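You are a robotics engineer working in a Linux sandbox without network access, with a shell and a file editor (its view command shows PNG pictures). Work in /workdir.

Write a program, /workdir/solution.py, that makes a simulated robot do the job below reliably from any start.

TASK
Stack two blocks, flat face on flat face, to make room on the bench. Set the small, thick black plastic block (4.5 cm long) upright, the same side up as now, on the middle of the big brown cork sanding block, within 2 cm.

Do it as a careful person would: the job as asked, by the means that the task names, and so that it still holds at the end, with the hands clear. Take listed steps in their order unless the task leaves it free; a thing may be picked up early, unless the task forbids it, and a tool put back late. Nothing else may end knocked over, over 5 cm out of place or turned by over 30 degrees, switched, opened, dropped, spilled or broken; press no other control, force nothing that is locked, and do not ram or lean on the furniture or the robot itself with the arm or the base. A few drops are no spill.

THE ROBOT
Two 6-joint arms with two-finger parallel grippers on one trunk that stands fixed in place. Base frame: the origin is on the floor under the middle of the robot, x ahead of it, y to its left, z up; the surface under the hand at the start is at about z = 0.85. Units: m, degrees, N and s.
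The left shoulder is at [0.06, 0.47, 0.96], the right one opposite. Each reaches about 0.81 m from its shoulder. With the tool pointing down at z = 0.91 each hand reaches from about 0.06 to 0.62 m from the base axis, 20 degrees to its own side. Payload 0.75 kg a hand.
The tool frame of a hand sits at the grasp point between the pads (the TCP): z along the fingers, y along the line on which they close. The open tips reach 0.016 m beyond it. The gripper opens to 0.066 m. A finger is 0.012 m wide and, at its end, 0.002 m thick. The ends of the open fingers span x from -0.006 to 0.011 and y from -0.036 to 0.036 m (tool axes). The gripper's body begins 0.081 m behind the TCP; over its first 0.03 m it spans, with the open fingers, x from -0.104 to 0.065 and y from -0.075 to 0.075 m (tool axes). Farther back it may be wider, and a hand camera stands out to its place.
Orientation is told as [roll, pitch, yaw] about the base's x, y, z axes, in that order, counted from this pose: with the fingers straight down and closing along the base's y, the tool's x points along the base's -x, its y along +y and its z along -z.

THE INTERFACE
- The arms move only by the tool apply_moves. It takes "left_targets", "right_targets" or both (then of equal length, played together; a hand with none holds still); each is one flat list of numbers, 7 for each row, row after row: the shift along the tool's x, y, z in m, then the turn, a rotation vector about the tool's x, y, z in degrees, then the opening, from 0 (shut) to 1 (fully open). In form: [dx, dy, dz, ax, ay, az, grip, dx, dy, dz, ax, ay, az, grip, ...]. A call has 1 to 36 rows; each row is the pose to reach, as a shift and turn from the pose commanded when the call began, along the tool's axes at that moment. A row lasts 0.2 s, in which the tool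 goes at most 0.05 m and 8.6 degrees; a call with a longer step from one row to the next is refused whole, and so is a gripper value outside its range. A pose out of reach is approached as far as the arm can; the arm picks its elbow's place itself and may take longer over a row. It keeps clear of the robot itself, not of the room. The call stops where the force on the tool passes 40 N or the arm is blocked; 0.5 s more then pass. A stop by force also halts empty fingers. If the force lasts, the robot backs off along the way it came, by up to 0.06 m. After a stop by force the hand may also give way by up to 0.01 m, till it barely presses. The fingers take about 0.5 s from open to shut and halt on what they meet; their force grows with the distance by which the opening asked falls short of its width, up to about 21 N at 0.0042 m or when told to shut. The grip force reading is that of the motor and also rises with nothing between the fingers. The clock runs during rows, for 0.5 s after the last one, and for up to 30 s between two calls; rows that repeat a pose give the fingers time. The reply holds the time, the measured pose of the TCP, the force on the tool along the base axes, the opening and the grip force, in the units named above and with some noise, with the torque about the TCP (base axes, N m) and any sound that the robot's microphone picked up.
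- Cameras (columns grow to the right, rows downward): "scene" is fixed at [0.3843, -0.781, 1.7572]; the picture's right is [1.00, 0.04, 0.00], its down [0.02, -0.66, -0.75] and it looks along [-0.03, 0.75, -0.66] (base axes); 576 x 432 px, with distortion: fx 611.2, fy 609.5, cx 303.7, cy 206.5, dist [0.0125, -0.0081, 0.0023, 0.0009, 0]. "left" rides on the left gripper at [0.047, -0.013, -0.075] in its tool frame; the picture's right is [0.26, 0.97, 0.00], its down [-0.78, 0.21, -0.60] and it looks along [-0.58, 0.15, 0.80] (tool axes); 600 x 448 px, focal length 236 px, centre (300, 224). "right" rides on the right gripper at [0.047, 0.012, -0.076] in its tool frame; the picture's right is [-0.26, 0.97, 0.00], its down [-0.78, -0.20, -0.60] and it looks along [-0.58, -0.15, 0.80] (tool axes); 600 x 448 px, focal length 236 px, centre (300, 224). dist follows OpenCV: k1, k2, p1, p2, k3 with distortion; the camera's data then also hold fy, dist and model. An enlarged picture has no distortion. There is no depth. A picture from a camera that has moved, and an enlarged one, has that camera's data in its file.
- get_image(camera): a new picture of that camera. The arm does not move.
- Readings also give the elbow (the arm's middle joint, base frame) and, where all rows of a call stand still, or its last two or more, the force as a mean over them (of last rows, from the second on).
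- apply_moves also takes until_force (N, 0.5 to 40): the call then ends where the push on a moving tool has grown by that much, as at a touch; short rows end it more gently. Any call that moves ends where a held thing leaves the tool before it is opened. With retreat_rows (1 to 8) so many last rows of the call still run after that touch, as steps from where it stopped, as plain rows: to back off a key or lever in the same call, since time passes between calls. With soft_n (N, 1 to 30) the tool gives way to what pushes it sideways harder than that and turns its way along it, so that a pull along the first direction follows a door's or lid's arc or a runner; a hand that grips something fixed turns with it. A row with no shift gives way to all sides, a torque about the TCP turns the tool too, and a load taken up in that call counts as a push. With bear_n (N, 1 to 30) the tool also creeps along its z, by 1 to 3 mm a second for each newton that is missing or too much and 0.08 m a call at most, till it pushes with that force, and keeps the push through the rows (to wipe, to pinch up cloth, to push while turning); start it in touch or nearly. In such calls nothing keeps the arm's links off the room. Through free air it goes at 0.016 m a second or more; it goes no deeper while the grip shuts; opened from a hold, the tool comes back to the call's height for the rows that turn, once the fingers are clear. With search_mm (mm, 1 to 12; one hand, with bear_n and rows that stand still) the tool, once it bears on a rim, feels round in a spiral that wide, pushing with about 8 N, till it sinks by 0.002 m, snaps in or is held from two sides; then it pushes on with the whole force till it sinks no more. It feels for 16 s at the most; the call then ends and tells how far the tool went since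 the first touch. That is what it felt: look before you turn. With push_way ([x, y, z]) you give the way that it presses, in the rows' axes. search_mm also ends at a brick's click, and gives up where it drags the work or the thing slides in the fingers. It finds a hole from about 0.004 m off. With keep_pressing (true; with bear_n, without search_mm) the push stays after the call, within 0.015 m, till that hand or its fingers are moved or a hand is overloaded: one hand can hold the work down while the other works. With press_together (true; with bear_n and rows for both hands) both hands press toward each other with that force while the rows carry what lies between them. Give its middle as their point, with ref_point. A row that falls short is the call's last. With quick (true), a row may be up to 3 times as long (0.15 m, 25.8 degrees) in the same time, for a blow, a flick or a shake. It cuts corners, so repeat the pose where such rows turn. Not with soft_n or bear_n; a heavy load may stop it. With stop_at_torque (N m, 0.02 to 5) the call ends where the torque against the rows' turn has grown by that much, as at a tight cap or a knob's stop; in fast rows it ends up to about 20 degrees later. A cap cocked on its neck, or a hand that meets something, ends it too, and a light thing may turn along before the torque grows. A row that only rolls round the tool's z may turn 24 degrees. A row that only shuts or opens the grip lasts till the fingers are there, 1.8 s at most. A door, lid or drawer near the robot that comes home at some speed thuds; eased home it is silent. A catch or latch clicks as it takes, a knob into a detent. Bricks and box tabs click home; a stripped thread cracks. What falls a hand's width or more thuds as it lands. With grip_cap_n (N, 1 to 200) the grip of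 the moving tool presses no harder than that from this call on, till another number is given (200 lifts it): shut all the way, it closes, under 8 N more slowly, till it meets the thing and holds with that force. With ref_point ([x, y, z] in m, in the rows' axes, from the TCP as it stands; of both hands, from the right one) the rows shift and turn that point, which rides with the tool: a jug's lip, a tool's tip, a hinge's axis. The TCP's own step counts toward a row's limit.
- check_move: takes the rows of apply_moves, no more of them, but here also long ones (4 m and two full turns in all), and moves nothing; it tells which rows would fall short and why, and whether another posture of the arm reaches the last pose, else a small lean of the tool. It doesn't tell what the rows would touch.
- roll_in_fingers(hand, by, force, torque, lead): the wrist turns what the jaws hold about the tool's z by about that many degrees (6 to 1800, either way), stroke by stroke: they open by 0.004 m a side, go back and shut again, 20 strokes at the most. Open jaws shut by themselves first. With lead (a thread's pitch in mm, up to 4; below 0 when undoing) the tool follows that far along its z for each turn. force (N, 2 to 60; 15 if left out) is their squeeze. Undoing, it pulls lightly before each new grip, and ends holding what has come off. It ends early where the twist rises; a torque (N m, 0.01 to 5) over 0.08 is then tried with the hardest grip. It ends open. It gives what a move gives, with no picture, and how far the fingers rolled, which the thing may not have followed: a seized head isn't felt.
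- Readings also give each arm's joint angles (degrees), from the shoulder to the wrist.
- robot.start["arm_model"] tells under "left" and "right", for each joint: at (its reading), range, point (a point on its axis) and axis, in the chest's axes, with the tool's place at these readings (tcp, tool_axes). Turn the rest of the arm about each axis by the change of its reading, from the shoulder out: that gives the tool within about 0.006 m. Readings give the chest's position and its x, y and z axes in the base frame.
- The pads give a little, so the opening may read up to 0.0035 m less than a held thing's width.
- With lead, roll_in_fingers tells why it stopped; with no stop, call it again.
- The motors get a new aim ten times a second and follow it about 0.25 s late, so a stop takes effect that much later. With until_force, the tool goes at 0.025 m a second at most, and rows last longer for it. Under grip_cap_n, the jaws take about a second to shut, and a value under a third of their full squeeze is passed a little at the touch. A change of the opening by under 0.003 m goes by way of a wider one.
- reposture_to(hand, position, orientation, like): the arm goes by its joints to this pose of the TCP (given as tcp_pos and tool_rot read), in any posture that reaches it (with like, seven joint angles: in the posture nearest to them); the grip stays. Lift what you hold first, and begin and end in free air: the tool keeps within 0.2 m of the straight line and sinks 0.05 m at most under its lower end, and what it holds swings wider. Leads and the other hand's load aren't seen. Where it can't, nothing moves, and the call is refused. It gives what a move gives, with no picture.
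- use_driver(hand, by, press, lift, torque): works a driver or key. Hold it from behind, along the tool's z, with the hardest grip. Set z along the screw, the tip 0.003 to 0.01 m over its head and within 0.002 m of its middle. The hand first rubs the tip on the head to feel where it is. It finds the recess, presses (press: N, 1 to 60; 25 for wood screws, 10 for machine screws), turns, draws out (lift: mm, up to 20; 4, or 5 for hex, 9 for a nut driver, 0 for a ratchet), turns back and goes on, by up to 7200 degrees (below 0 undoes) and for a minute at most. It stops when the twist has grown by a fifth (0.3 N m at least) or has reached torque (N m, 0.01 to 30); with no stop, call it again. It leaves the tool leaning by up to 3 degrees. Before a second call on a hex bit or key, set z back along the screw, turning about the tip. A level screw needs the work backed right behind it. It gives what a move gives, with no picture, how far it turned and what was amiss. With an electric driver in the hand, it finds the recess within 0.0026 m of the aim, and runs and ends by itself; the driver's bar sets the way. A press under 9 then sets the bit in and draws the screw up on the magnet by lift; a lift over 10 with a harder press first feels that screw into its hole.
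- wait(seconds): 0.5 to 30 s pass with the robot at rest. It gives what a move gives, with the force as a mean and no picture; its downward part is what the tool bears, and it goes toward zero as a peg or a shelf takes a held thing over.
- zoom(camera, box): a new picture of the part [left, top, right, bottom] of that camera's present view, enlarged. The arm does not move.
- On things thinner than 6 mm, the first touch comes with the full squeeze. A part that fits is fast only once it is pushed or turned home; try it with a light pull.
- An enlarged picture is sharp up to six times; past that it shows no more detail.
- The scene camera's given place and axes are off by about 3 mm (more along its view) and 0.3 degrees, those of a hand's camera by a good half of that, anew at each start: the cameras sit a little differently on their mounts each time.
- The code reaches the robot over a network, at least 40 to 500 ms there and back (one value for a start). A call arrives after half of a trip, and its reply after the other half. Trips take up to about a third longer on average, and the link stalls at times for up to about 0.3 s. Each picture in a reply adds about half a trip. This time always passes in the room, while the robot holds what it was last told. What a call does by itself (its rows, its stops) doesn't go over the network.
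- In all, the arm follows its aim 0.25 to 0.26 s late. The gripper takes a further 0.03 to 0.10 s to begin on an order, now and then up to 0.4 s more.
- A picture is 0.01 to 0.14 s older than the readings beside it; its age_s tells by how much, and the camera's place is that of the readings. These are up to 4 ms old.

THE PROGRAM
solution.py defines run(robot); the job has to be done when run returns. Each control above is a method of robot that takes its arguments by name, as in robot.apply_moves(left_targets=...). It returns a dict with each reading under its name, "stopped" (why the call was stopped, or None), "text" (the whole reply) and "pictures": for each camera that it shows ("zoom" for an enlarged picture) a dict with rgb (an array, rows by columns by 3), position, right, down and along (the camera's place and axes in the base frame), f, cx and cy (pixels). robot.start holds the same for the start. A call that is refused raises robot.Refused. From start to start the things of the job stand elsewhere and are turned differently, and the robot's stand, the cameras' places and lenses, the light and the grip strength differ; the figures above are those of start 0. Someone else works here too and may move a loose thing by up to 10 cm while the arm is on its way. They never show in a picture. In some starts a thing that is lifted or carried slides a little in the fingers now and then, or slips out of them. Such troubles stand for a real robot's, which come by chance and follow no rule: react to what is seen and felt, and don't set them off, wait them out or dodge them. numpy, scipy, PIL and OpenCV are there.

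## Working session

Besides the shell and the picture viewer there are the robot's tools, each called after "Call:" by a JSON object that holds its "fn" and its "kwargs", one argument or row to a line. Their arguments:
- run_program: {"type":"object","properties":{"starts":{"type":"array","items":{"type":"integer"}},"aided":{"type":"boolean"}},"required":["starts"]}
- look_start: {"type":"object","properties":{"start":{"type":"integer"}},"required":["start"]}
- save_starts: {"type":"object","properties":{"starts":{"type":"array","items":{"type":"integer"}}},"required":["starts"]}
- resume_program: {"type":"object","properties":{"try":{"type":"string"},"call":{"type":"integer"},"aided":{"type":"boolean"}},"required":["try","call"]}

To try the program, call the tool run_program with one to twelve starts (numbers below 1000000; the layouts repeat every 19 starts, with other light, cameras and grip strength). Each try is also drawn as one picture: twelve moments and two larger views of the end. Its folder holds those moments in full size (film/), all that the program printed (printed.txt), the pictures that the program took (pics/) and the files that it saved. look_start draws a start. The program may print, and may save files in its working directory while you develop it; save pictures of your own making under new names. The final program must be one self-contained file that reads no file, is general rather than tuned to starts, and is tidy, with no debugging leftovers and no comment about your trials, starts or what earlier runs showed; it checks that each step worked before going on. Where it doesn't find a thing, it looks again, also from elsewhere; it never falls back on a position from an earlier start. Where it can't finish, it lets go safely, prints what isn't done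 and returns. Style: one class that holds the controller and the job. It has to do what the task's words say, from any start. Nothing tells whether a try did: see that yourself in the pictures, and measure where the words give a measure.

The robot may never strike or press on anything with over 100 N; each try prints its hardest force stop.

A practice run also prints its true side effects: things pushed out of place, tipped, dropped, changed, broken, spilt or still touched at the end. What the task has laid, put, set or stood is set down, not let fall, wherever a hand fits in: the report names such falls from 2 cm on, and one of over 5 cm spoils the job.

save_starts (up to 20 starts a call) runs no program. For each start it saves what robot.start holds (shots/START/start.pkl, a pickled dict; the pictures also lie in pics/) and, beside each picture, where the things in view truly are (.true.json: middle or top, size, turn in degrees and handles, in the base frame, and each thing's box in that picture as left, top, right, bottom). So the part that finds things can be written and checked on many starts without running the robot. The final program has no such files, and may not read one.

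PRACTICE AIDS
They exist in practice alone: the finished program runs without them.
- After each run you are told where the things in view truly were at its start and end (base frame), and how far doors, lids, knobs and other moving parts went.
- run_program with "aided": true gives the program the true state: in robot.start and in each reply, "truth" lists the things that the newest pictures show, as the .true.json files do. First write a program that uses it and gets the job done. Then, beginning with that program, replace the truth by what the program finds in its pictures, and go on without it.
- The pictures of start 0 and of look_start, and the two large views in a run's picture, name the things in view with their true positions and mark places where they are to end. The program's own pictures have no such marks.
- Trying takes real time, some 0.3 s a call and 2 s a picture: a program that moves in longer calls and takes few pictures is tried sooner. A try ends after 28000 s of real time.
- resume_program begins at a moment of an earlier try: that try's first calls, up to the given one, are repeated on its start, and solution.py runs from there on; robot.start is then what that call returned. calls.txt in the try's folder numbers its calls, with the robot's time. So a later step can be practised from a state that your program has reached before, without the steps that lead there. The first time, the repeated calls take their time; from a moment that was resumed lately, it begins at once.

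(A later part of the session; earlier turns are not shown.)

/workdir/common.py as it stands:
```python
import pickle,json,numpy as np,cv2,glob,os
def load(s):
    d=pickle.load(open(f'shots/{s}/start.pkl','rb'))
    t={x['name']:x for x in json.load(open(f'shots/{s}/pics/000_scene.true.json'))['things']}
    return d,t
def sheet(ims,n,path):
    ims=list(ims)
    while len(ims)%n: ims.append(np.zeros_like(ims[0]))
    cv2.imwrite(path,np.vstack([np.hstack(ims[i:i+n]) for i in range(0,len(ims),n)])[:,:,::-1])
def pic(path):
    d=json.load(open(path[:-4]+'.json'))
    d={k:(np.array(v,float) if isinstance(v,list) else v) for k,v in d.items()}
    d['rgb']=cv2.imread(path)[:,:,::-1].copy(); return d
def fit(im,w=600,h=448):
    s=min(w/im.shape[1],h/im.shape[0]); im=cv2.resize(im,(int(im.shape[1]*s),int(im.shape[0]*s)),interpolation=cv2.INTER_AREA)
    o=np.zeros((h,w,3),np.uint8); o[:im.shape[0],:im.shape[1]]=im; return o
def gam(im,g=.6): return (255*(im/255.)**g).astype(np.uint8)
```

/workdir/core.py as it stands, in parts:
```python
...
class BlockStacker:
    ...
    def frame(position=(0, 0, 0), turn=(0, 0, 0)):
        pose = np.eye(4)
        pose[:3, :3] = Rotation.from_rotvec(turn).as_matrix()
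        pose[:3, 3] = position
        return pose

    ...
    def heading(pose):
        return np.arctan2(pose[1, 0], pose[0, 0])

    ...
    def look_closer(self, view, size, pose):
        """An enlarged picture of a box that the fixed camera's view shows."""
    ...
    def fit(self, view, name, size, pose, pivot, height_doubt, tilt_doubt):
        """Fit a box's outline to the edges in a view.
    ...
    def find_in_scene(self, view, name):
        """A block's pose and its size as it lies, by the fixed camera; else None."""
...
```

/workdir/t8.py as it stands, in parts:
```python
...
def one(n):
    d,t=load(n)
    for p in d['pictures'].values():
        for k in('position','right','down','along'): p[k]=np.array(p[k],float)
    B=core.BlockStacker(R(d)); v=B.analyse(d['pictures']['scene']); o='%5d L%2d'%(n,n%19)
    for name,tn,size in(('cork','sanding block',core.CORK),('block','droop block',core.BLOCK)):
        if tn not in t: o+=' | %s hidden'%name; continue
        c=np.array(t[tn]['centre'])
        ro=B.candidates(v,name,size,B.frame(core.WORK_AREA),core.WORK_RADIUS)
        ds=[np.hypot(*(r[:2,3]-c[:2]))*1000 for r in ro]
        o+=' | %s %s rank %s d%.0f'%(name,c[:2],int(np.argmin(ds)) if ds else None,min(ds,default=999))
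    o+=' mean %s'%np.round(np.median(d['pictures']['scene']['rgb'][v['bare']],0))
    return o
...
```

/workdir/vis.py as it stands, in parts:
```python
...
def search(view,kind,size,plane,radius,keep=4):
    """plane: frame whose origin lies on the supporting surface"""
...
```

View /workdir/view/a.png

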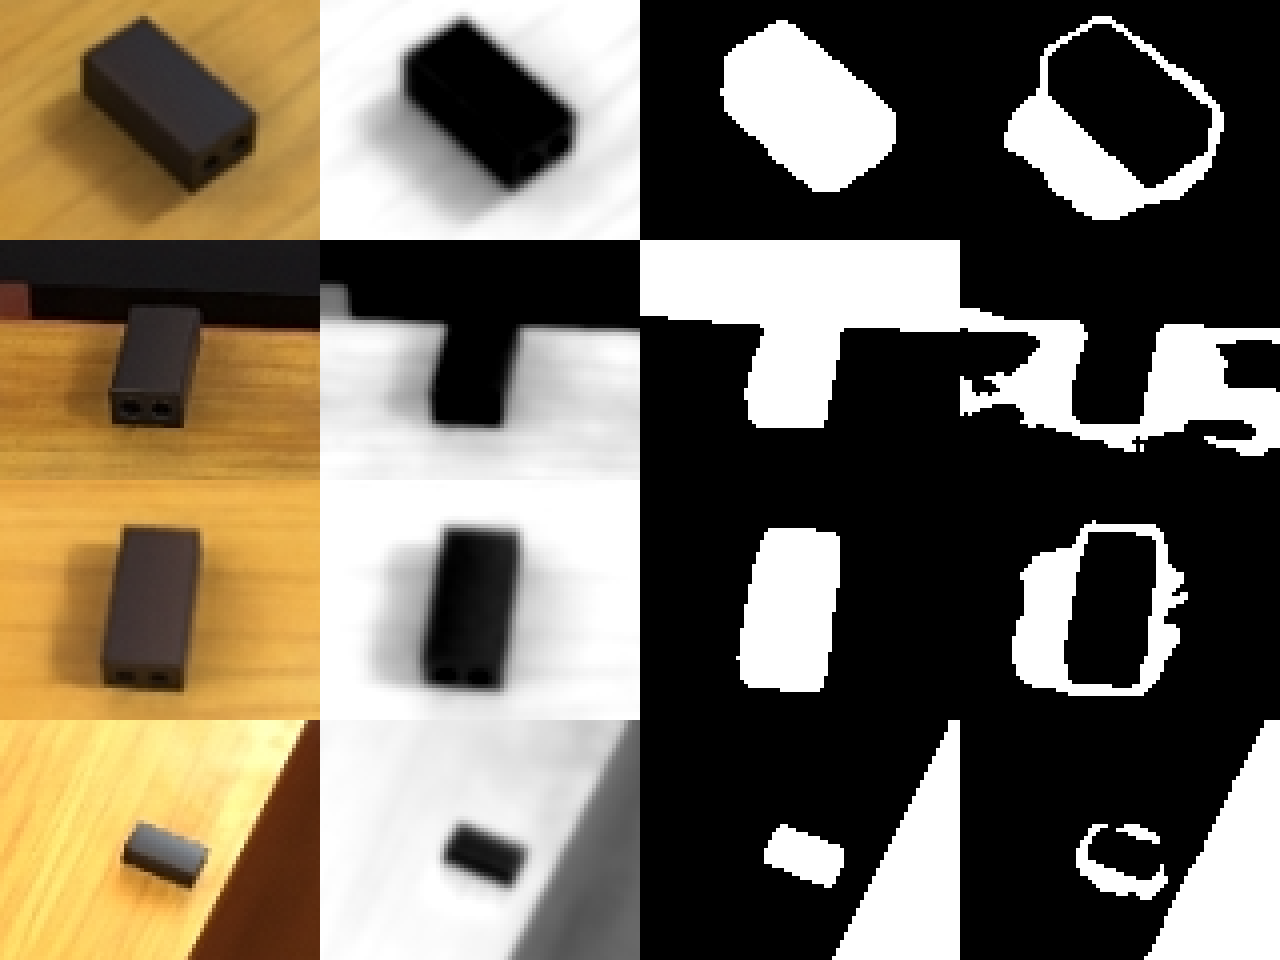

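```bash
cd /workdir && python - <<'EOF'
s=open('t8.py').read()
s=s.replace("""        o+=' | %s %s rank %s d%.0f'%(name,c[:2],int(np.argmin(ds)) if ds else None,min(ds,default=999))
""","""        rank=next((i for i,x in enumerate(ds) if x<22),None)
        fits=[B.fit(B.look_closer(v,size,r),name,size,r,r[:3,3],1e-4,1e-3) for r in ro[:4]]
        good=[f for f in fits if np.hypot(*(f[0][:2,3]-c[:2]))<.022]; bad=[f for f in fits if np.hypot(*(f[0][:2,3]-c[:2]))>=.022]
        sc=lambda F:'%3d/%2d'%tuple(100*np.array(max(F,key=lambda f:f[1]-f[2])[1:3])) if F else '  -   '
        f=B.find_in_scene(v,name)
        B.seen[name]=f[0] if f else B.frame((*c[:2],.85))
        o+=' | %s rank %s true %s other %s err %s'%(name,rank,sc(good),sc(bad),'%2.0f %3.0f'%(np.hypot(*(f[0][:2,3]-c[:2]))*1000,(np.degrees(B.heading(f[0]))-t[tn]['yaw']+(90 if name=='cork' else 0))%180-90) if f else 'NONE  ')
""")
s=s.replace("""    o+=' mean %s'%np.round(np.median(d['pictures']['scene']['rgb'][v['bare']],0))""","""    o+=' eye %s'%np.round(v['position'],1)""")
open('t8.py','w').write(s)
EOF
python t8.py 5000
```

```text
 5016 L 0 | cork rank 0 true  86/13 other  27/72 err  8  -0 | block rank 0 true  80/19 other  73/10 err 95  -0 eye [ 0.6 -0.5  1.4]
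 5017 L 1 | cork rank 0 true  87/12 other  27/16 err  6   1 | block rank 0 true  86/13 other  35/51 err  6  -1 eye [ 0.9 -0.2  1.4]
 5018 L 2 | cork rank 0 true  67/32 other  29/70 err NONE   | block rank 0 true  73/26 other  38/ 5 err  4  -3 eye [0.6 0.4 1.6]
 5000 L 3 | cork rank 0 true  64/35 other  18/27 err NONE   | block rank 0 true  74/25 other  37/ 5 err  5  -3 eye [ 0.7 -0.4  1.5]
 5019 L 3 | cork rank 0 true  69/30 other  30/28 err NONE   | block rank 0 true  70/29 other  39/44 err NONE   eye [ 0.6 -0.4  1.5]
 5001 L 4 | cork rank 0 true  75/ 5 other  22/51 err  5   0 | block rank 0 true  69/26 other  38/30 err  6   6 eye [0.9 0.5 1.4]
 5002 L 5 | cork rank 0 true  74/25 other  29/11 err  2  -0 | block rank 0 true  77/22 other  39/ 9 err  2  -2 eye [0.5 0.4 1.5]
 5003 L 6 | cork rank 0 true  99/ 0 other  42/57 err  6  -0 | block rank 0 true  78/21 other  53/21 err  5   3 eye [-0.1 -0.5  1.4]
 5004 L 7 | cork rank 0 true  92/ 7 other  31/13 err  4  -0 | block rank 0 true  70/27 other  40/47 err  6  -4 eye [ 0.7 -0.3  1.4]
 5005 L 8 | cork rank 0 true  95/ 4 other  36/ 3 err  2   1 | block rank 0 true  83/16 other  49/20 err  6   3 eye [0.9 0.4 1.4]
 5006 L 9 | cork rank 0 true  98/ 1 other  26/ 7 err  4  -1 | block rank 0 true  90/ 9 other  35/ 3 err  5   0 eye [0.8 0.1 1.4]
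 5007 L10 | cork rank 0 true  75/24 other  31/68 err  5   0 | block rank 0 true  72/27 other  31/17 err  3  -3 eye [0.5 0.4 1.5]
 5008 L11 | cork rank 0 true  86/13 other  29/12 err  3   0 | block rank 0 true  89/10 other  48/ 3 err  5   0 eye [0.5 0.4 1.6]
 5009 L12 | cork rank 0 true  37/62 other  35/11 err NONE   | block rank 0 true  88/ 3 other  63/12 err 12  10 eye [ 0.1 -0.7  1.7]
 5010 L13 | cork rank 0 true  76/23 other  26/41 err 11  -1 | block rank 0 true  78/16 other  51/25 err  6  -3 eye [ 0.3 -0.8  1.8]
 5011 L14 | cork rank 0 true  50/49 other  28/59 err NONE   | block rank 0 true  78/ 8 other  31/23 err  8   6 eye [ 0.7 -1.   2. ]
 5012 L15 | cork rank 0 true  83/16 other  44/39 err  4   0 | block rank 0 true  84/15 other  50/ 1 err  4  -3 eye [0.5 0.6 1.9]
 5013 L16 | cork rank 0 true  96/ 3 other  34/ 8 err  3  -0 | block rank 0 true  67/29 other  49/30 err NONE   eye [0.7 0.5 1.4]
 5014 L17 | cork rank 0 true 100/ 0 other  35/ 5 err  4   0 | block rank 1 true  62/11 other  39/46 err  3   2 eye [1.  0.2 1.4]
 5015 L18 | cork rank 0 true  57/42 other  35/34 err NONE   | block rank 0 true  78/21 other  39/46 err  6  -2 eye [ 0.9 -0.1  1.4]
```

```bash
cd /workdir && cat core.py dbg.py > solution.py
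```

```text
(no output)
```

Call:
{"fn": "run_program", "kwargs": {
  "starts": [5016,5009,5011,5015,5014,5000,5018,5013],
  "aided": true
}}

```text
start 5016: the program ran to its end; ended at 115 s after 95 calls; force stops 0; side effects: none; picture: runs/011_start5016/film.png
truly, at the start (base frame, m): droop block middle [0.52, -0.051, 0.858], turned -90.0 degrees; sanding block middle [0.407, 0.163, 0.865], turned -57.0 degrees; pliers handle middle [0.339, 0.392, 0.858], turned to 0.0 degrees (shut 0.0, open 32.0); pliers middle [0.346, 0.423, 0.857], turned -153.0 degrees; hex driver middle [0.539, 0.367, 0.859], turned 1.0 degrees; pack C connector middle [0.606, -0.011, 0.879], turned to -0.0 degrees (shut 0.0, open 40.0); right body post middle [0.386, 0.505, 0.909], turned to -0.0 degrees (shut -90.0, open 90.0); battery pack middle [0.606, 0.003, 0.869], turned -90.0 degrees; nylon spacer middle [0.573, 0.314, 0.852], turned -86.0 degrees; charging lead plug middle [0.615, -0.123, 0.853], turned 0.0 degrees; left body post middle [0.476, 0.509, 0.909], turned to -0.0 degrees (shut -90.0, open 90.0); front wheel middle [0.328, 0.553, 0.896], turned -86.0 degrees
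truly, at the end (base frame, m): droop block middle [0.407, 0.161, 0.888], turned -93.0 degrees; sanding block middle [0.407, 0.163, 0.865], turned -57.0 degrees; pliers middle [0.346, 0.423, 0.857], turned -153.0 degrees; pliers handle middle [0.339, 0.392, 0.858], turned to 0.0 degrees (shut 0.0, open 32.0); right body post middle [0.386, 0.505, 0.909], turned to -0.0 degrees (shut -90.0, open 90.0); front wheel middle [0.328, 0.553, 0.896], turned -86.0 degrees; left body post middle [0.476, 0.509, 0.909], turned to -0.0 degrees (shut -90.0, open 90.0); right front battery strap middle [0.349, 0.64, 0.895], turned -90.0 degrees; hex driver middle [0.539, 0.367, 0.859], turned 1.0 degrees; pack A connector middle [0.343, 0.684, 0.907], turned to -0.0 degrees (shut 0.0, open 40.0); battery pack middle [0.338, 0.698, 0.9], turned -87.0 degrees; steering wheel middle [0.615, -0.444, 1.002], turned to 0.0 degrees (shut 0.0, open 35.0); front wheel middle [0.531, 0.565, 0.896], turned 94.0 degrees; car stand middle [0.422, 0.668, 0.863], turned -90.0 degrees; model car middle [0.434, 0.669, 0.936], turned -90.0 degrees; nylon spacer middle [0.573, 0.314, 0.852], turned -86.0 degrees
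truly, parts that move: pliers handle turns from 0 (shut) to 32 (open) degrees: 0 at the start, 0 to 0 on the way, 0 at the end; pack C connector turns from 0 (shut) to 40 (open) degrees: -0 at the start, -0 to -0 on the way, -0 at the end; right body post turns from -90 (shut) to 90 (open) degrees: -0 at the start, -0 to -0 on the way, -0 at the end; left body post turns from -90 (shut) to 90 (open) degrees: -0 at the start, -0 to -0 on the way, -0 at the end; pack A connector turns from 0 (shut) to 40 (open) degrees: -0 at the start, -0 to -0 on the way, -0 at the end; steering wheel turns from 0 (shut) to 35 (open) degrees: 0 at the start, 0 to 0 on the way, 0 at the end; pack D connector turns from 0 (shut) to 40 (open) degrees: -0 at the start, -0 to -0 on the way, -0 at the end; charger start key slides from 0 (shut) to 2 (open) mm: -0 at the start, -0 to -0 on the way, -0 at the end
Done: the block lies 2 mm from the cork's middle.

start 5009: the program ran to its end; ended at 164 s after 104 calls; force stops 0; side effects: none; picture: runs/011_start5009/film.png
truly, at the start (base frame, m): droop block middle [0.542, -0.018, 0.858], turned -90.0 degrees; sanding block middle [0.455, 0.167, 0.865], turned -36.0 degrees; truing lever middle [0.676, -0.697, 1.005], turned to -0.0 degrees (shut 0.0, open 28.0); pliers handle middle [0.339, 0.392, 0.858], turned to 0.0 degrees (shut 0.0, open 32.0); truer switch middle [0.644, -0.646, 0.89], slid to 0.0 (shut 0.0, open 0.012); pliers middle [0.346, 0.423, 0.857], turned -153.0 degrees; yellow-ringed spare front wheel middle [0.61, -0.55, 0.867], turned -90.0 degrees; steering wheel middle [0.616, -0.444, 1.002], turned to 0.0 degrees (shut 0.0, open 35.0); truer arbor middle [0.683, -0.72, 0.92], turned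 to -0.0 degrees (shut 0.0, open 360.0); hex driver middle [0.539, 0.367, 0.859], turned 1.0 degrees; steering trim knob middle [0.657, -0.432, 1.043], turned to -0.0 degrees (shut -90.0, open 90.0); tyre truer middle [0.7, -0.72, 0.91], turned -90.0 degrees; radio transmitter middle [0.66, -0.418, 0.966], turned -90.0 degrees; left body post middle [0.476, 0.509, 0.909], turned to -0.0 degrees (shut -90.0, open 90.0); front wheel middle [0.328, 0.553, 0.896], turned -86.0 degrees; transmitter power switch middle [0.657, -0.383, 1.042], slid to 0.0 (shut 0.0, open 0.008)
truly, at the end (base frame, m): droop block middle [0.456, 0.166, 0.888], turned -92.0 degrees; sanding block middle [0.456, 0.167, 0.865], turned -36.0 degrees; pliers middle [0.346, 0.423, 0.857], turned -153.0 degrees; pliers handle middle [0.339, 0.392, 0.858], turned to 0.0 degrees (shut 0.0, open 32.0); front wheel middle [0.328, 0.553, 0.896], turned -86.0 degrees; right front battery strap middle [0.349, 0.64, 0.895], turned -90.0 degrees; hex driver middle [0.539, 0.367, 0.859], turned 1.0 degrees; pack A connector middle [0.343, 0.684, 0.907], turned to -0.0 degrees (shut 0.0, open 40.0); battery pack middle [0.338, 0.698, 0.9], turned -86.0 degrees; front wheel middle [0.531, 0.566, 0.896], turned 94.0 degrees; car stand middle [0.422, 0.668, 0.863], turned -90.0 degrees; model car middle [0.434, 0.669, 0.936], turned -90.0 degrees; right rear battery strap middle [0.343, 0.733, 0.896], turned -90.0 degrees; nylon spacer middle [0.573, 0.314, 0.852], turned -86.0 degrees; left front battery strap middle [0.512, 0.655, 0.895], turned -90.0 degrees
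truly, parts that move: truing lever turns from 0 (shut) to 28 (open) degrees: -0 at the start, -0 to -0 on the way, -0 at the end; pliers handle turns from 0 (shut) to 32 (open) degrees: 0 at the start, 0 to 0 on the way, 0 at the end; truer switch slides from 0 (shut) to 12 (open) mm: 0 at the start, 0 to 0 on the way, 0 at the end; steering wheel turns from 0 (shut) to 35 (open) degrees: 0 at the start, 0 to 0 on the way, 0 at the end; truer arbor turns from 0 (shut) to 360 (open) degrees: -0 at the start, -0 to -0 on the way, -0 at the end; steering trim knob turns from -90 (shut) to 90 (open) degrees: -0 at the start, -0 to -0 on the way, -0 at the end; left body post turns from -90 (shut) to 90 (open) degrees: -0 at the start, -0 to -0 on the way, -0 at the end; transmitter power switch slides from 0 (shut) to 8 (open) mm: 0 at the start, 0 to 0 on the way, 0 at the end
Done: the block lies 1 mm from the cork's middle.

start 5011: the program ran to its end; ended at 130 s after 93 calls; force stops 0; side effects: none; picture: runs/011_start5011/film.png
truly, at the start (base frame, m): droop block middle [0.555, -0.086, 0.858], turned -90.0 degrees; sanding block middle [0.462, 0.156, 0.865], turned -120.0 degrees; pliers handle middle [0.389, 0.392, 0.858], turned to 0.0 degrees (shut 0.0, open 32.0); pliers middle [0.396, 0.423, 0.857], turned -153.0 degrees; hex driver middle [0.589, 0.367, 0.859], turned 1.0 degrees; truing lever middle [0.725, -0.697, 1.005], turned to -0.0 degrees (shut 0.0, open 28.0); truer switch middle [0.694, -0.646, 0.89], slid to 0.0 (shut 0.0, open 0.012); yellow-ringed spare front wheel middle [0.66, -0.55, 0.867], turned -90.0 degrees; truer arbor middle [0.733, -0.72, 0.92], turned to -0.0 degrees (shut 0.0, open 360.0);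 front wheel middle [0.378, 0.553, 0.896], turned -86.0 degrees
truly, at the end (base frame, m): droop block middle [0.464, 0.151, 0.888], turned -92.0 degrees; sanding block middle [0.463, 0.156, 0.865], turned -119.0 degrees; pliers middle [0.396, 0.423, 0.857], turned -153.0 degrees; pliers handle middle [0.389, 0.392, 0.858], turned to 0.0 degrees (shut 0.0, open 32.0); front wheel middle [0.378, 0.553, 0.896], turned -86.0 degrees; right front battery strap middle [0.399, 0.64, 0.895], turned -90.0 degrees; hex driver middle [0.589, 0.367, 0.859], turned 1.0 degrees; pack A connector middle [0.393, 0.684, 0.907], turned to -0.0 degrees (shut 0.0, open 40.0); battery pack middle [0.388, 0.698, 0.9], turned -87.0 degrees; right rear battery strap middle [0.393, 0.733, 0.896], turned -90.0 degrees; steering wheel middle [0.665, -0.444, 1.002], turned to 0.0 degrees (shut 0.0, open 35.0); front wheel middle [0.581, 0.565, 0.896], turned 94.0 degrees; car stand middle [0.472, 0.668, 0.863], turned -90.0 degrees; model car middle [0.484, 0.669, 0.936], turned -90.0 degrees
truly, parts that move: pliers handle turns from 0 (shut) to 32 (open) degrees: 0 at the start, 0 to 0 on the way, 0 at the end; truing lever turns from 0 (shut) to 28 (open) degrees: -0 at the start, -0 to -0 on the way, -0 at the end; truer switch slides from 0 (shut) to 12 (open) mm: 0 at the start, 0 to 0 on the way, 0 at the end; truer arbor turns from 0 (shut) to 360 (open) degrees: -0 at the start, -0 to -0 on the way, -0 at the end; pack A connector turns from 0 (shut) to 40 (open) degrees: -0 at the start, -0 to -0 on the way, -0 at the end; pack D connector turns from 0 (shut) to 40 (open) degrees: -0 at the start, -0 to -0 on the way, -0 at the end; pack C connector turns from 0 (shut) to 40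 (open) degrees: -0 at the start, -0 to -0 on the way, -0 at the end; charger start key slides from 0 (shut) to 2 (open) mm: -0 at the start, -0 to -0 on the way, -0 at the end
Done: the block lies 5 mm from the cork's middle.

start 5015: the program ran to its end; ended at 104 s after 73 calls; force stops 0; side effects: none; picture: runs/011_start5015/film.png
truly, at the start (base frame, m): droop block middle [0.499, 0.043, 0.858], turned -90.0 degrees; sanding block middle [0.35, 0.133, 0.865], turned 52.0 degrees; hex driver middle [0.539, 0.317, 0.859], turned 1.0 degrees; pliers handle middle [0.339, 0.342, 0.858], turned to 0.0 degrees (shut 0.0, open 32.0); body clip middle [0.381, 0.454, 0.914], turned -65.0 degrees; right body post middle [0.386, 0.455, 0.909], turned to -0.0 degrees (shut -90.0, open 90.0); pliers middle [0.346, 0.373, 0.857], turned -153.0 degrees; left body post middle [0.476, 0.459, 0.909], turned to -0.0 degrees (shut -90.0, open 90.0); body clip middle [0.474, 0.463, 0.914], turned -144.0 degrees; nylon spacer middle [0.573, 0.264, 0.852], turned -86.0 degrees; right steering knuckle middle [0.334, 0.503, 0.896], turned to 0.0 degrees (shut -14.0, open 14.0); front wheel middle [0.328, 0.503, 0.896], turned -86.0 degrees; front wheel middle [0.531, 0.515, 0.896], turned 94.0 degrees; pack C connector middle [0.606, -0.061, 0.879], turned to -0.0 degrees (shut 0.0, open 40.0); hook and loop roll middle [0.668, 0.304, 0.856], turned -86.0 degrees; battery pack middle [0.606, -0.047, 0.869], turned -90.0 degrees
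truly, at the end (base frame, m): droop block middle [0.348, 0.133, 0.888], turned -90.0 degrees; sanding block middle [0.35, 0.133, 0.865], turned 52.0 degrees; body clip middle [0.381, 0.454, 0.914], turned -65.0 degrees; right body post middle [0.386, 0.455, 0.909], turned to -0.0 degrees (shut -90.0, open 90.0); front wheel middle [0.328, 0.503, 0.896], turned -86.0 degrees; right steering knuckle middle [0.334, 0.503, 0.896], turned to 0.0 degrees (shut -14.0, open 14.0); pliers middle [0.346, 0.373, 0.857], turned -153.0 degrees; pliers handle middle [0.339, 0.342, 0.858], turned to 0.0 degrees (shut 0.0, open 32.0); body clip middle [0.474, 0.463, 0.914], turned -144.0 degrees; right front battery strap middle [0.349, 0.59, 0.895], turned -90.0 degrees; left body post middle [0.476, 0.459, 0.909], turned to -0.0 degrees (shut -90.0, open 90.0); right battery plug middle [0.344, 0.61, 0.907], turned 3.0 degrees; pack A connector middle [0.343, 0.634, 0.907], turned to -0.0 degrees (shut 0.0, open 40.0); battery pack middle [0.338, 0.648, 0.9], turned -87.0 degrees; hex driver middle [0.539, 0.317, 0.859], turned 1.0 degrees; right rear battery strap middle [0.343, 0.683, 0.896], turned -90.0 degrees
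truly, parts that move: pliers handle turns from 0 (shut) to 32 (open) degrees: 0 at the start, 0 to 0 on the way, 0 at the end; right body post turns from -90 (shut) to 90 (open) degrees: -0 at the start, -0 to -0 on the way, -0 at the end; left body post turns from -90 (shut) to 90 (open) degrees: -0 at the start, -0 to -0 on the way, -0 at the end; right steering knuckle turns from -14 (shut) to 14 (open) degrees: 0 at the start, 0 to 0 on the way, 0 at the end; pack C connector turns from 0 (shut) to 40 (open) degrees: -0 at the start, -0 to -0 on the way, -0 at the end; pack A connector turns from 0 (shut) to 40 (open) degrees: -0 at the start, -0 to -0 on the way, -0 at the end; pack D connector turns from 0 (shut) to 40 (open) degrees: -0 at the start, -0 to -0 on the way, -0 at the end; charger start key slides from 0 (shut) to 2 (open) mm: -0 at the start, -0 to -0 on the way, -0 at the end
Done: the block lies 2 mm from the cork's middle.

start 5014: the program ran to its end; ended at 72 s after 54 calls; force stops 0; side effects: none; picture: runs/011_start5014/film.png
truly, at the start (base frame, m): droop block middle [0.334, 0.042, 0.858], turned -90.0 degrees; sanding block middle [0.477, 0.177, 0.865], turned -156.0 degrees; pliers handle middle [0.339, 0.392, 0.858], turned to 0.0 degrees (shut 0.0, open 32.0); pliers middle [0.346, 0.423, 0.857], turned -153.0 degrees; hex driver middle [0.539, 0.367, 0.859], turned 1.0 degrees; body clip middle [0.381, 0.504, 0.914], turned -65.0 degrees; right body post middle [0.386, 0.505, 0.909], turned to -0.0 degrees (shut -90.0, open 90.0); pack C connector middle [0.606, -0.011, 0.879], turned to -0.0 degrees (shut 0.0, open 40.0); battery pack middle [0.606, 0.003, 0.869], turned -90.0 degrees; front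 wheel middle [0.328, 0.553, 0.896], turned -86.0 degrees; charging lead plug middle [0.615, -0.123, 0.853], turned 0.0 degrees; pack D connector middle [0.706, -0.011, 0.879], turned to -0.0 degrees (shut 0.0, open 40.0); black battery lead middle [0.35, 0.629, 0.909]; red battery lead middle [0.344, 0.629, 0.908]; front wheel middle [0.531, 0.565, 0.896], turned 94.0 degrees; battery pack middle [0.706, 0.003, 0.869], turned -90.0 degrees
truly, at the end (base frame, m): droop block middle [0.478, 0.173, 0.888], turned -89.0 degrees; sanding block middle [0.478, 0.177, 0.865], turned -156.0 degrees; pliers middle [0.346, 0.423, 0.857], turned -153.0 degrees; pliers handle middle [0.339, 0.392, 0.858], turned to 0.0 degrees (shut 0.0, open 32.0); hex driver middle [0.539, 0.367, 0.859], turned 1.0 degrees; steering wheel middle [0.615, -0.444, 1.002], turned to 0.0 degrees (shut 0.0, open 35.0); front wheel middle [0.531, 0.565, 0.896], turned 94.0 degrees; model car middle [0.434, 0.669, 0.936], turned -90.0 degrees; transmitter power switch middle [0.657, -0.383, 1.042], slid to 0.0 (shut 0.0, open 0.008); steering trim knob middle [0.657, -0.432, 1.043], turned to -0.0 degrees (shut -90.0, open 90.0); throttle trigger middle [0.66, -0.391, 0.951], turned to -0.0 degrees (shut 0.0, open 24.0); radio transmitter middle [0.66, -0.418, 0.966], turned -90.0 degrees
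truly, parts that move: pliers handle turns from 0 (shut) to 32 (open) degrees: 0 at the start, 0 to 0 on the way, 0 at the end; right body post turns from -90 (shut) to 90 (open) degrees: -0 at the start, -0 to -0 on the way, -0 at the end; pack C connector turns from 0 (shut) to 40 (open) degrees: -0 at the start, -0 to -0 on the way, -0 at the end; pack D connector turns from 0 (shut) to 40 (open) degrees: -0 at the start, -0 to -0 on the way, -0 at the end; pack A connector turns from 0 (shut) to 40 (open) degrees: -0 at the start, -0 to -0 on the way, -0 at the end; steering wheel turns from 0 (shut) to 35 (open) degrees: 0 at the start, 0 to 0 on the way, 0 at the end; transmitter power switch slides from 0 (shut) to 8 (open) mm: 0 at the start, 0 to 0 on the way, 0 at the end; steering trim knob turns from -90 (shut) to 90 (open) degrees: -0 at the start, -0 to -0 on the way, -0 at the end
Done: the block lies 3 mm from the cork's middle.

start 5000: the program ran to its end; ended at 120 s after 89 calls; force stops 0; side effects: none; picture: runs/011_start5000/film.png
truly, at the start (base frame, m): droop block middle [0.394, -0.075, 0.858], turned -90.0 degrees; sanding block middle [0.447, 0.121, 0.865], turned -144.0 degrees; pliers handle middle [0.389, 0.342, 0.858], turned to 0.0 degrees (shut 0.0, open 32.0); pliers middle [0.396, 0.373, 0.857], turned -153.0 degrees; hex driver middle [0.589, 0.317, 0.859], turned 1.0 degrees; body clip middle [0.431, 0.454, 0.914], turned -65.0 degrees; right body post middle [0.436, 0.455, 0.909], turned to -0.0 degrees (shut -90.0, open 90.0); nylon spacer middle [0.623, 0.264, 0.852], turned -86.0 degrees; right front axle middle [0.372, 0.503, 0.896], turned to -0.0 degrees (shut 0.0, open 360.0); front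 wheel middle [0.378, 0.503, 0.896], turned -86.0 degrees; left body post middle [0.526, 0.459, 0.909], turned to -0.0 degrees (shut -90.0, open 90.0); pack C connector middle [0.656, -0.061, 0.879], turned to -0.0 degrees (shut 0.0, open 40.0); battery pack middle [0.656, -0.047, 0.869], turned -90.0 degrees; red battery lead middle [0.394, 0.579, 0.908]; black battery lead middle [0.4, 0.579, 0.909]
truly, at the end (base frame, m): droop block middle [0.445, 0.117, 0.888], turned -111.0 degrees; sanding block middle [0.447, 0.121, 0.865], turned -144.0 degrees; body clip middle [0.431, 0.454, 0.914], turned -65.0 degrees; front wheel middle [0.378, 0.503, 0.896], turned -86.0 degrees; pliers middle [0.396, 0.373, 0.857], turned -153.0 degrees; right body post middle [0.436, 0.455, 0.909], turned to -0.0 degrees (shut -90.0, open 90.0); pliers handle middle [0.389, 0.342, 0.858], turned to 0.0 degrees (shut 0.0, open 32.0); right front battery strap middle [0.399, 0.59, 0.895], turned -90.0 degrees; right battery plug middle [0.394, 0.61, 0.907], turned 3.0 degrees; pack A connector middle [0.393, 0.634, 0.907], turned to -0.0 degrees (shut 0.0, open 40.0); battery pack middle [0.388, 0.648, 0.9], turned -87.0 degrees; right rear battery strap middle [0.393, 0.683, 0.896], turned -90.0 degrees; hex driver middle [0.589, 0.317, 0.859], turned 1.0 degrees; model car middle [0.484, 0.619, 0.936], turned -90.0 degrees; car stand middle [0.472, 0.618, 0.863], turned -90.0 degrees; steering wheel middle [0.665, -0.494, 1.002], turned to 0.0 degrees (shut 0.0, open 35.0)
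truly, parts that move: pliers handle turns from 0 (shut) to 32 (open) degrees: 0 at the start, 0 to 0 on the way, 0 at the end; right body post turns from -90 (shut) to 90 (open) degrees: -0 at the start, -0 to -0 on the way, -0 at the end; right front axle turns from 0 (shut) to 360 (open) degrees: -0 at the start, -0 to -0 on the way, -0 at the end; left body post turns from -90 (shut) to 90 (open) degrees: -0 at the start, -0 to -0 on the way, -0 at the end; pack C connector turns from 0 (shut) to 40 (open) degrees: -0 at the start, -0 to -0 on the way, -0 at the end; pack A connector turns from 0 (shut) to 40 (open) degrees: -0 at the start, -0 to -0 on the way, -0 at the end; pack D connector turns from 0 (shut) to 40 (open) degrees: -0 at the start, -0 to -0 on the way, -0 at the end; steering wheel turns from 0 (shut) to 35 (open) degrees: 0 at the start, 0 to 0 on the way, 0 at the end
Done: the block lies 3 mm from the cork's middle.

start 5018: the program ran to its end; ended at 112 s after 94 calls; force stops 0; side effects: none; picture: runs/011_start5018/film.png
truly, at the start (base frame, m): droop block middle [0.518, -0.146, 0.858], turned -90.0 degrees; sanding block middle [0.43, 0.114, 0.865], turned 166.0 degrees; pack C connector middle [0.606, -0.061, 0.879], turned to -0.0 degrees (shut 0.0, open 40.0); pliers handle middle [0.339, 0.342, 0.858], turned to 0.0 degrees (shut 0.0, open 32.0); battery pack middle [0.606, -0.047, 0.869], turned -90.0 degrees; charging lead plug middle [0.615, -0.173, 0.853], turned 0.0 degrees; pliers middle [0.346, 0.373, 0.857], turned -153.0 degrees; hex driver middle [0.539, 0.317, 0.859], turned 1.0 degrees; red charging lead middle [0.673, -0.265, 0.853]; black charging lead middle [0.676, -0.258,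 0.854]; pack D connector middle [0.706, -0.061, 0.879], turned to -0.0 degrees (shut 0.0, open 40.0); battery pack middle [0.706, -0.047, 0.869], turned -90.0 degrees; front wheel middle [0.328, 0.503, 0.896], turned -86.0 degrees; left body post middle [0.476, 0.459, 0.909], turned to -0.0 degrees (shut -90.0, open 90.0)
truly, at the end (base frame, m): droop block middle [0.427, 0.116, 0.888], turned -89.0 degrees; sanding block middle [0.43, 0.114, 0.865], turned 166.0 degrees; hex driver middle [0.539, 0.317, 0.859], turned 1.0 degrees; model car middle [0.434, 0.619, 0.936], turned -90.0 degrees; steering wheel middle [0.616, -0.494, 1.002], turned to 0.0 degrees (shut 0.0, open 35.0); transmitter power switch middle [0.657, -0.433, 1.042], slid to 0.0 (shut 0.0, open 0.008); steering trim knob middle [0.657, -0.482, 1.043], turned to -0.0 degrees (shut -90.0, open 90.0); throttle trigger middle [0.66, -0.441, 0.951], turned to -0.0 degrees (shut 0.0, open 24.0)
truly, parts that move: pack C connector turns from 0 (shut) to 40 (open) degrees: -0 at the start, -0 to -0 on the way, -0 at the end; pliers handle turns from 0 (shut) to 32 (open) degrees: 0 at the start, 0 to 0 on the way, 0 at the end; pack D connector turns from 0 (shut) to 40 (open) degrees: -0 at the start, -0 to -0 on the way, -0 at the end; left body post turns from -90 (shut) to 90 (open) degrees: -0 at the start, -0 to -0 on the way, -0 at the end; left steering knuckle turns from -14 (shut) to 14 (open) degrees: 0 at the start, 0 to 0 on the way, 0 at the end; steering wheel turns from 0 (shut) to 35 (open) degrees: 0 at the start, 0 to 0 on the way, 0 at the end; charger mode switch slides from 0 (shut) to 14 (open) mm: 0 at the start, 0 to 0 on the way, 0 at the end; charger start key slides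 from 0 (shut) to 2 (open) mm: -0 at the start, -0 to -0 on the way, -0 at the end
Done: the block lies 4 mm from the cork's middle.

start 5013: the program ran to its end; ended at 72 s after 55 calls; force stops 0; side effects: none; picture: runs/011_start5013/film.png
truly, at the start (base frame, m): droop block middle [0.469, 0.071, 0.858], turned -90.0 degrees; sanding block middle [0.519, 0.164, 0.865], turned -58.0 degrees; pack C connector middle [0.606, -0.061, 0.879], turned to -0.0 degrees (shut 0.0, open 40.0); battery pack middle [0.606, -0.047, 0.869], turned -90.0 degrees; pliers handle middle [0.339, 0.342, 0.858], turned to 0.0 degrees (shut 0.0, open 32.0); pliers middle [0.346, 0.373, 0.857], turned -153.0 degrees; charging lead plug middle [0.615, -0.173, 0.853], turned 0.0 degrees; right body post middle [0.385, 0.455, 0.909], turned to -0.0 degrees (shut -90.0, open 90.0); hex driver middle [0.539, 0.317, 0.859], turned 1.0 degrees; front wheel middle [0.328, 0.503, 0.896], turned -86.0 degrees; pack D connector middle [0.706, -0.061, 0.879], turned to -0.0 degrees (shut 0.0, open 40.0); battery pack middle [0.706, -0.047, 0.869], turned -90.0 degrees; black charging lead middle [0.676, -0.258, 0.854]; red charging lead middle [0.673, -0.265, 0.853]; red battery lead middle [0.344, 0.579, 0.908]; black battery lead middle [0.35, 0.579, 0.909]
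truly, at the end (base frame, m): droop block middle [0.519, 0.166, 0.888], turned -90.0 degrees; sanding block middle [0.519, 0.164, 0.865], turned -58.0 degrees; front wheel middle [0.328, 0.503, 0.896], turned -86.0 degrees; pliers middle [0.346, 0.373, 0.857], turned -153.0 degrees; pliers handle middle [0.339, 0.342, 0.858], turned to 0.0 degrees (shut 0.0, open 32.0); hex driver middle [0.539, 0.317, 0.859], turned 1.0 degrees; model car middle [0.434, 0.619, 0.936], turned -90.0 degrees; steering wheel middle [0.616, -0.494, 1.002], turned to 0.0 degrees (shut 0.0, open 35.0); transmitter power switch middle [0.657, -0.433, 1.042], slid to 0.0 (shut 0.0, open 0.008); steering trim knob middle [0.657, -0.482, 1.043], turned to -0.0 degrees (shut -90.0, open 90.0); throttle trigger middle [0.66, -0.441, 0.951], turned to -0.0 degrees (shut 0.0, open 24.0); radio transmitter middle [0.66, -0.468, 0.966], turned -90.0 degrees
truly, parts that move: pack C connector turns from 0 (shut) to 40 (open) degrees: -0 at the start, -0 to -0 on the way, -0 at the end; pliers handle turns from 0 (shut) to 32 (open) degrees: 0 at the start, 0 to 0 on the way, 0 at the end; right body post turns from -90 (shut) to 90 (open) degrees: -0 at the start, -0 to -0 on the way, -0 at the end; pack D connector turns from 0 (shut) to 40 (open) degrees: -0 at the start, -0 to -0 on the way, -0 at the end; pack A connector turns from 0 (shut) to 40 (open) degrees: -0 at the start, -0 to -0 on the way, -0 at the end; left steering knuckle turns from -14 (shut) to 14 (open) degrees: 0 at the start, 0 to 0 on the way, 0 at the end; charger start key slides from 0 (shut) to 2 (open) mm: -0 at the start, -0 to -0 on the way, -0 at the end; steering wheel turns from 0 (shut) to 35 (open) degrees: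 0 at the start, 0 to 0 on the way, 0 at the end
Done: the block lies 2 mm from the cork's middle.
```

```bash
cd /workdir && cp core.py solution.py; python summ.py 'runs/010_*'
```

```text
(no output)
```

```bash
cd /workdir && python summ.py 'runs/011_*'; cat > scn.py <<'EOF'
import glob,re,sys
import numpy as np
for run in sorted(glob.glob(sys.argv[1])):
    T=open(run+'/trace.txt').read(); fits=[]; pics=[]
    for l in T.split('\n'):
        if m:=re.search(r'pic (\d+) scene',l): p=m[1]
        if m:=re.search(r'  fit \w+ \(\[(\S+) (\S+) (\S+)\|.*\] ([\d.]+) ([\d.]+)\)',l): fits.append((float(m[4]),float(m[5]),'%s@%s,%s'%(p,m[1],m[2])))
        elif m:=re.search(r'(find_by_hand|measure_sag)',l): fits=[]
        elif m:=re.search(r'find_in_scene (\w+) -> (None)?',l):
            fits.sort(key=lambda f:f[1]-f[0])
            if not fits or fits[0][0]<0.9: print(run[5:],l.split()[0],m[1],'MISSED' if m[2] else '',fits[:3])
            fits=[]
EOF
python scn.py 'runs/011_*'
```

```text
011_start5000 Sc:97/2 Sb:100/0 
   PLAN@9 r c1.9 w24/58 t20>20 F hb:100/1 hb:100/0 u0% td+4 td+1 z858 t0 u0% Sc:97/2 Sb:100/0 
   PLAN@61 l c0.5 w24/58 t20>20 T hb:100/1 hb:100/0 u0% td+5 sag+2 u0% hc:63/4 td+1 z888 t0 u0% Sc:91/4 Sb:50/27
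011_start5009 Sc:95/5 Sb:98/2 
   PLAN@13 r c3.4 w24/58 t35>35 F hb:80/0 hb:80/0 u0% td+5 td+2 z858 t0 u0% Sc:95/5 Sb:98/1 
   PLAN@84 l c0.3 w24/58 t15>15 T hb:100/0 hb:100/1 u0% td+1 sag+1 u0% hc:69/5 td+0 z888 t0 u0% Sc:5/49 Sb:94/2
011_start5011 Sc:100/0 Sb:93/6 
   PLAN@11 r c2.1 w24/58 t25>25 F hb:100/3 hb:100/0 u0% td+6 td+0 z858 t0 u0% Sc:100/0 Sb:100/0 
   PLAN@70 l c0.4 w24/58 t20>20 T hb:100/0 hb:100/0 u0% td+5 sag+1 u0% hc:67/7 td+1 z888 t0 u0% Sc:96/4 Sb:100/0
011_start5013 Sc:100/0 Sb:97/2 
   PLAN@9 l c0.2 w24/58 t10>10 T hb:96/4 hb:100/0 u0% td+5 sag+1 u0% hc:62/13 td-1 z888 t0 u0% Sc:93/4 Sb:99/0
011_start5014 Sc:100/0 Sb:34/50 
   PLAN@10 l c0.4 w24/58 t0>0 T hb:100/0 hb:100/0 u0% td+5 sag+9 u0% hc:67/4 td+1 z888 t0 u0% Sc:100/0 Sb:100/0
011_start5015 ScX:25/43 hc:80/16 hc:92/4 hc:80/17 hbX:80/17 hb:100/0 hb:100/0 
   PLAN@34 l c0.6 w24/58 t25>25 T hb:100/0 hb:100/0 u0% td+1 sag+0 u0% hc:60/5 td+0 z888 t0 u0% Sc:35/4 Sb:100/0
011_start5016 Sc:98/1 Sb:92/7 
   PLAN@9 r c2.4 w24/58 t25>25 F hb:100/0 hb:100/0 u0% td+3 td+2 z858 t0 u0% Sc:98/1 Sb:98/1 
   PLAN@59 l c0.3 w24/58 t15>15 T hb:100/2 hb:100/0 u0% td+9 sag+4 u0% hc:60/11 td-2 z888 t0 u0% Sc:100/0 Sb:97/2
011_start5018 Sc:93/6 Sb:100/0 
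   PLAN@8 r c1.7 w24/58 t15>15 F hb:100/0 hb:100/0 u0% td+5 td+1 z858 t0 u0% Sc:93/6 Sb:97/2 
   PLAN@53 l c0.4 w24/58 t15>15 T hb:100/0 hb:100/0 u0% td+2 sag+0 u0% hc:63/20 td-1 z888 t0 u0% Sc:93/6 Sb:98/1
011_start5000 115.5 block  [(0.893, 0.075, '17@447.1,112.6'), (0.504, 0.276, '21@437.8,134.9'), (0.499, 0.277, '18@437.8,134.8')]
011_start5009 157.5 cork  [(0.879, 0.077, '18@446.0,159.8'), (0.284, 0.223, '20@257.9,299.7'), (0.058, 0.49, '21@771.2,-175.7')]
011_start5014 10.6 block  [(0.729, 0.016, '3@337.2,40.9'), (0.436, 0.374, '2@498.7,362.8'), (0.344, 0.5, '5@476.3,362.3')]
011_start5015 11.5 cork MISSED [(0.681, 0.319, '1@358.1,129.3'), (0.356, 0.045, '3@281.4,37.6'), (0.316, 0.137, '2@405.0,413.7')]
011_start5015 98.4 cork  [(0.69, 0.244, '16@358.6,129.4'), (0.356, 0.045, '19@281.4,37.8'), (0.309, 0.188, '17@406.5,413.8')]
```

```bash
cd /workdir && cat show.py | head -40; python show.py -l 2 500 011_start5015:1,16
```

```text
import sys,pickle,os
from common import *
from core import *
# usage: show.py [-l] cols width run:picindex,picindex ...   (outlines of the accepted fits are drawn)
a=sys.argv[1:]; layers=a[0]=='-l'; a=a[1:] if layers else a
cols,w=int(a[0]),int(a[1]); ims=[]
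def finds(run):
    out=[]
    if os.path.exists(f'runs/{run}/finds.pkl'):
        with open(f'runs/{run}/finds.pkl','rb') as f:
            while True:
                try: out.append(pickle.load(f))
                except EOFError: break
    return out
for x in a[2:]:
    run,ids=x.split(':')
    fs=[f for f in sorted(glob.glob(f'runs/{run}/pics/*.png')) if '/000_' not in f]
    F=finds(run)
    for i in (range(len(fs)) if ids=='all' else map(int,ids.split(','))):
        p=pic(fs[i]); im=p['rgb'].copy(); cv2.putText(im,run[4:]+' %d'%i,(5,25),0,.8,(0,255,0),2)
        ff=[d for d in F if d['name']=='fit' and d['a'][0]==('view',i%len(fs))]
        for nm in set(d['a'][1] for d in ff):
            d=max((d for d in ff if d['a'][1]==nm),key=lambda d:d['r'][1])
            px=np.transpose(BlockStacker.project(p,BlockStacker.corners(d['a'][2],d['r'][0])))
            cv2.polylines(im,[cv2.convexHull(np.int32(px))],True,(0,255,0),1)
        ims.append(im)
        if layers:
            v=BlockStacker.analyse(p); g=lambda z:np.dstack([np.uint8(np.clip(220+150*z,0,255))]*3)
            ims+=[(np.dstack([v['cork'][1],v['block'][1],v['black']])*255).astype(np.uint8),g(v['block'][0]),g(v['cork'][0])]
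sheet([fit(i,w,w*3//4) for i in ims],cols,'view/a.png')
```

View /workdir/view/a.png

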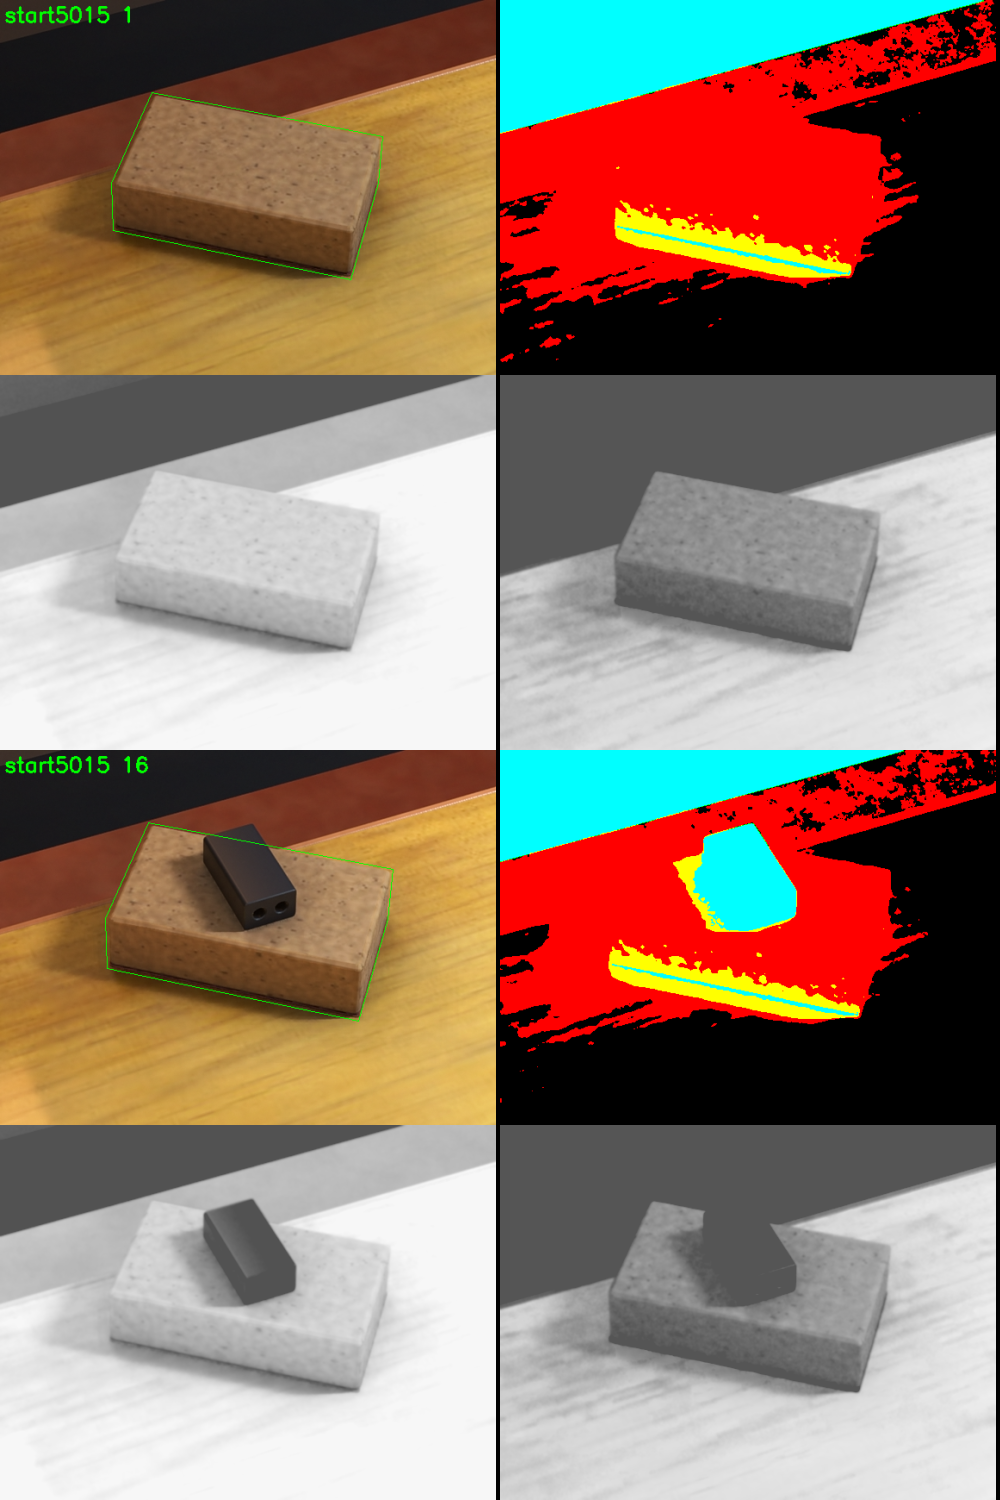

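```bash
cd /workdir && cp core.py solution.py && cp core.py core_v4.py && grep -n -i -E "truth|open\(|debug|trial|pickle|imwrite" solution.py; md5sum solution.py
```

```text
bc79d9dd9ee838f3cd33bf25b85ba32f  solution.py
```

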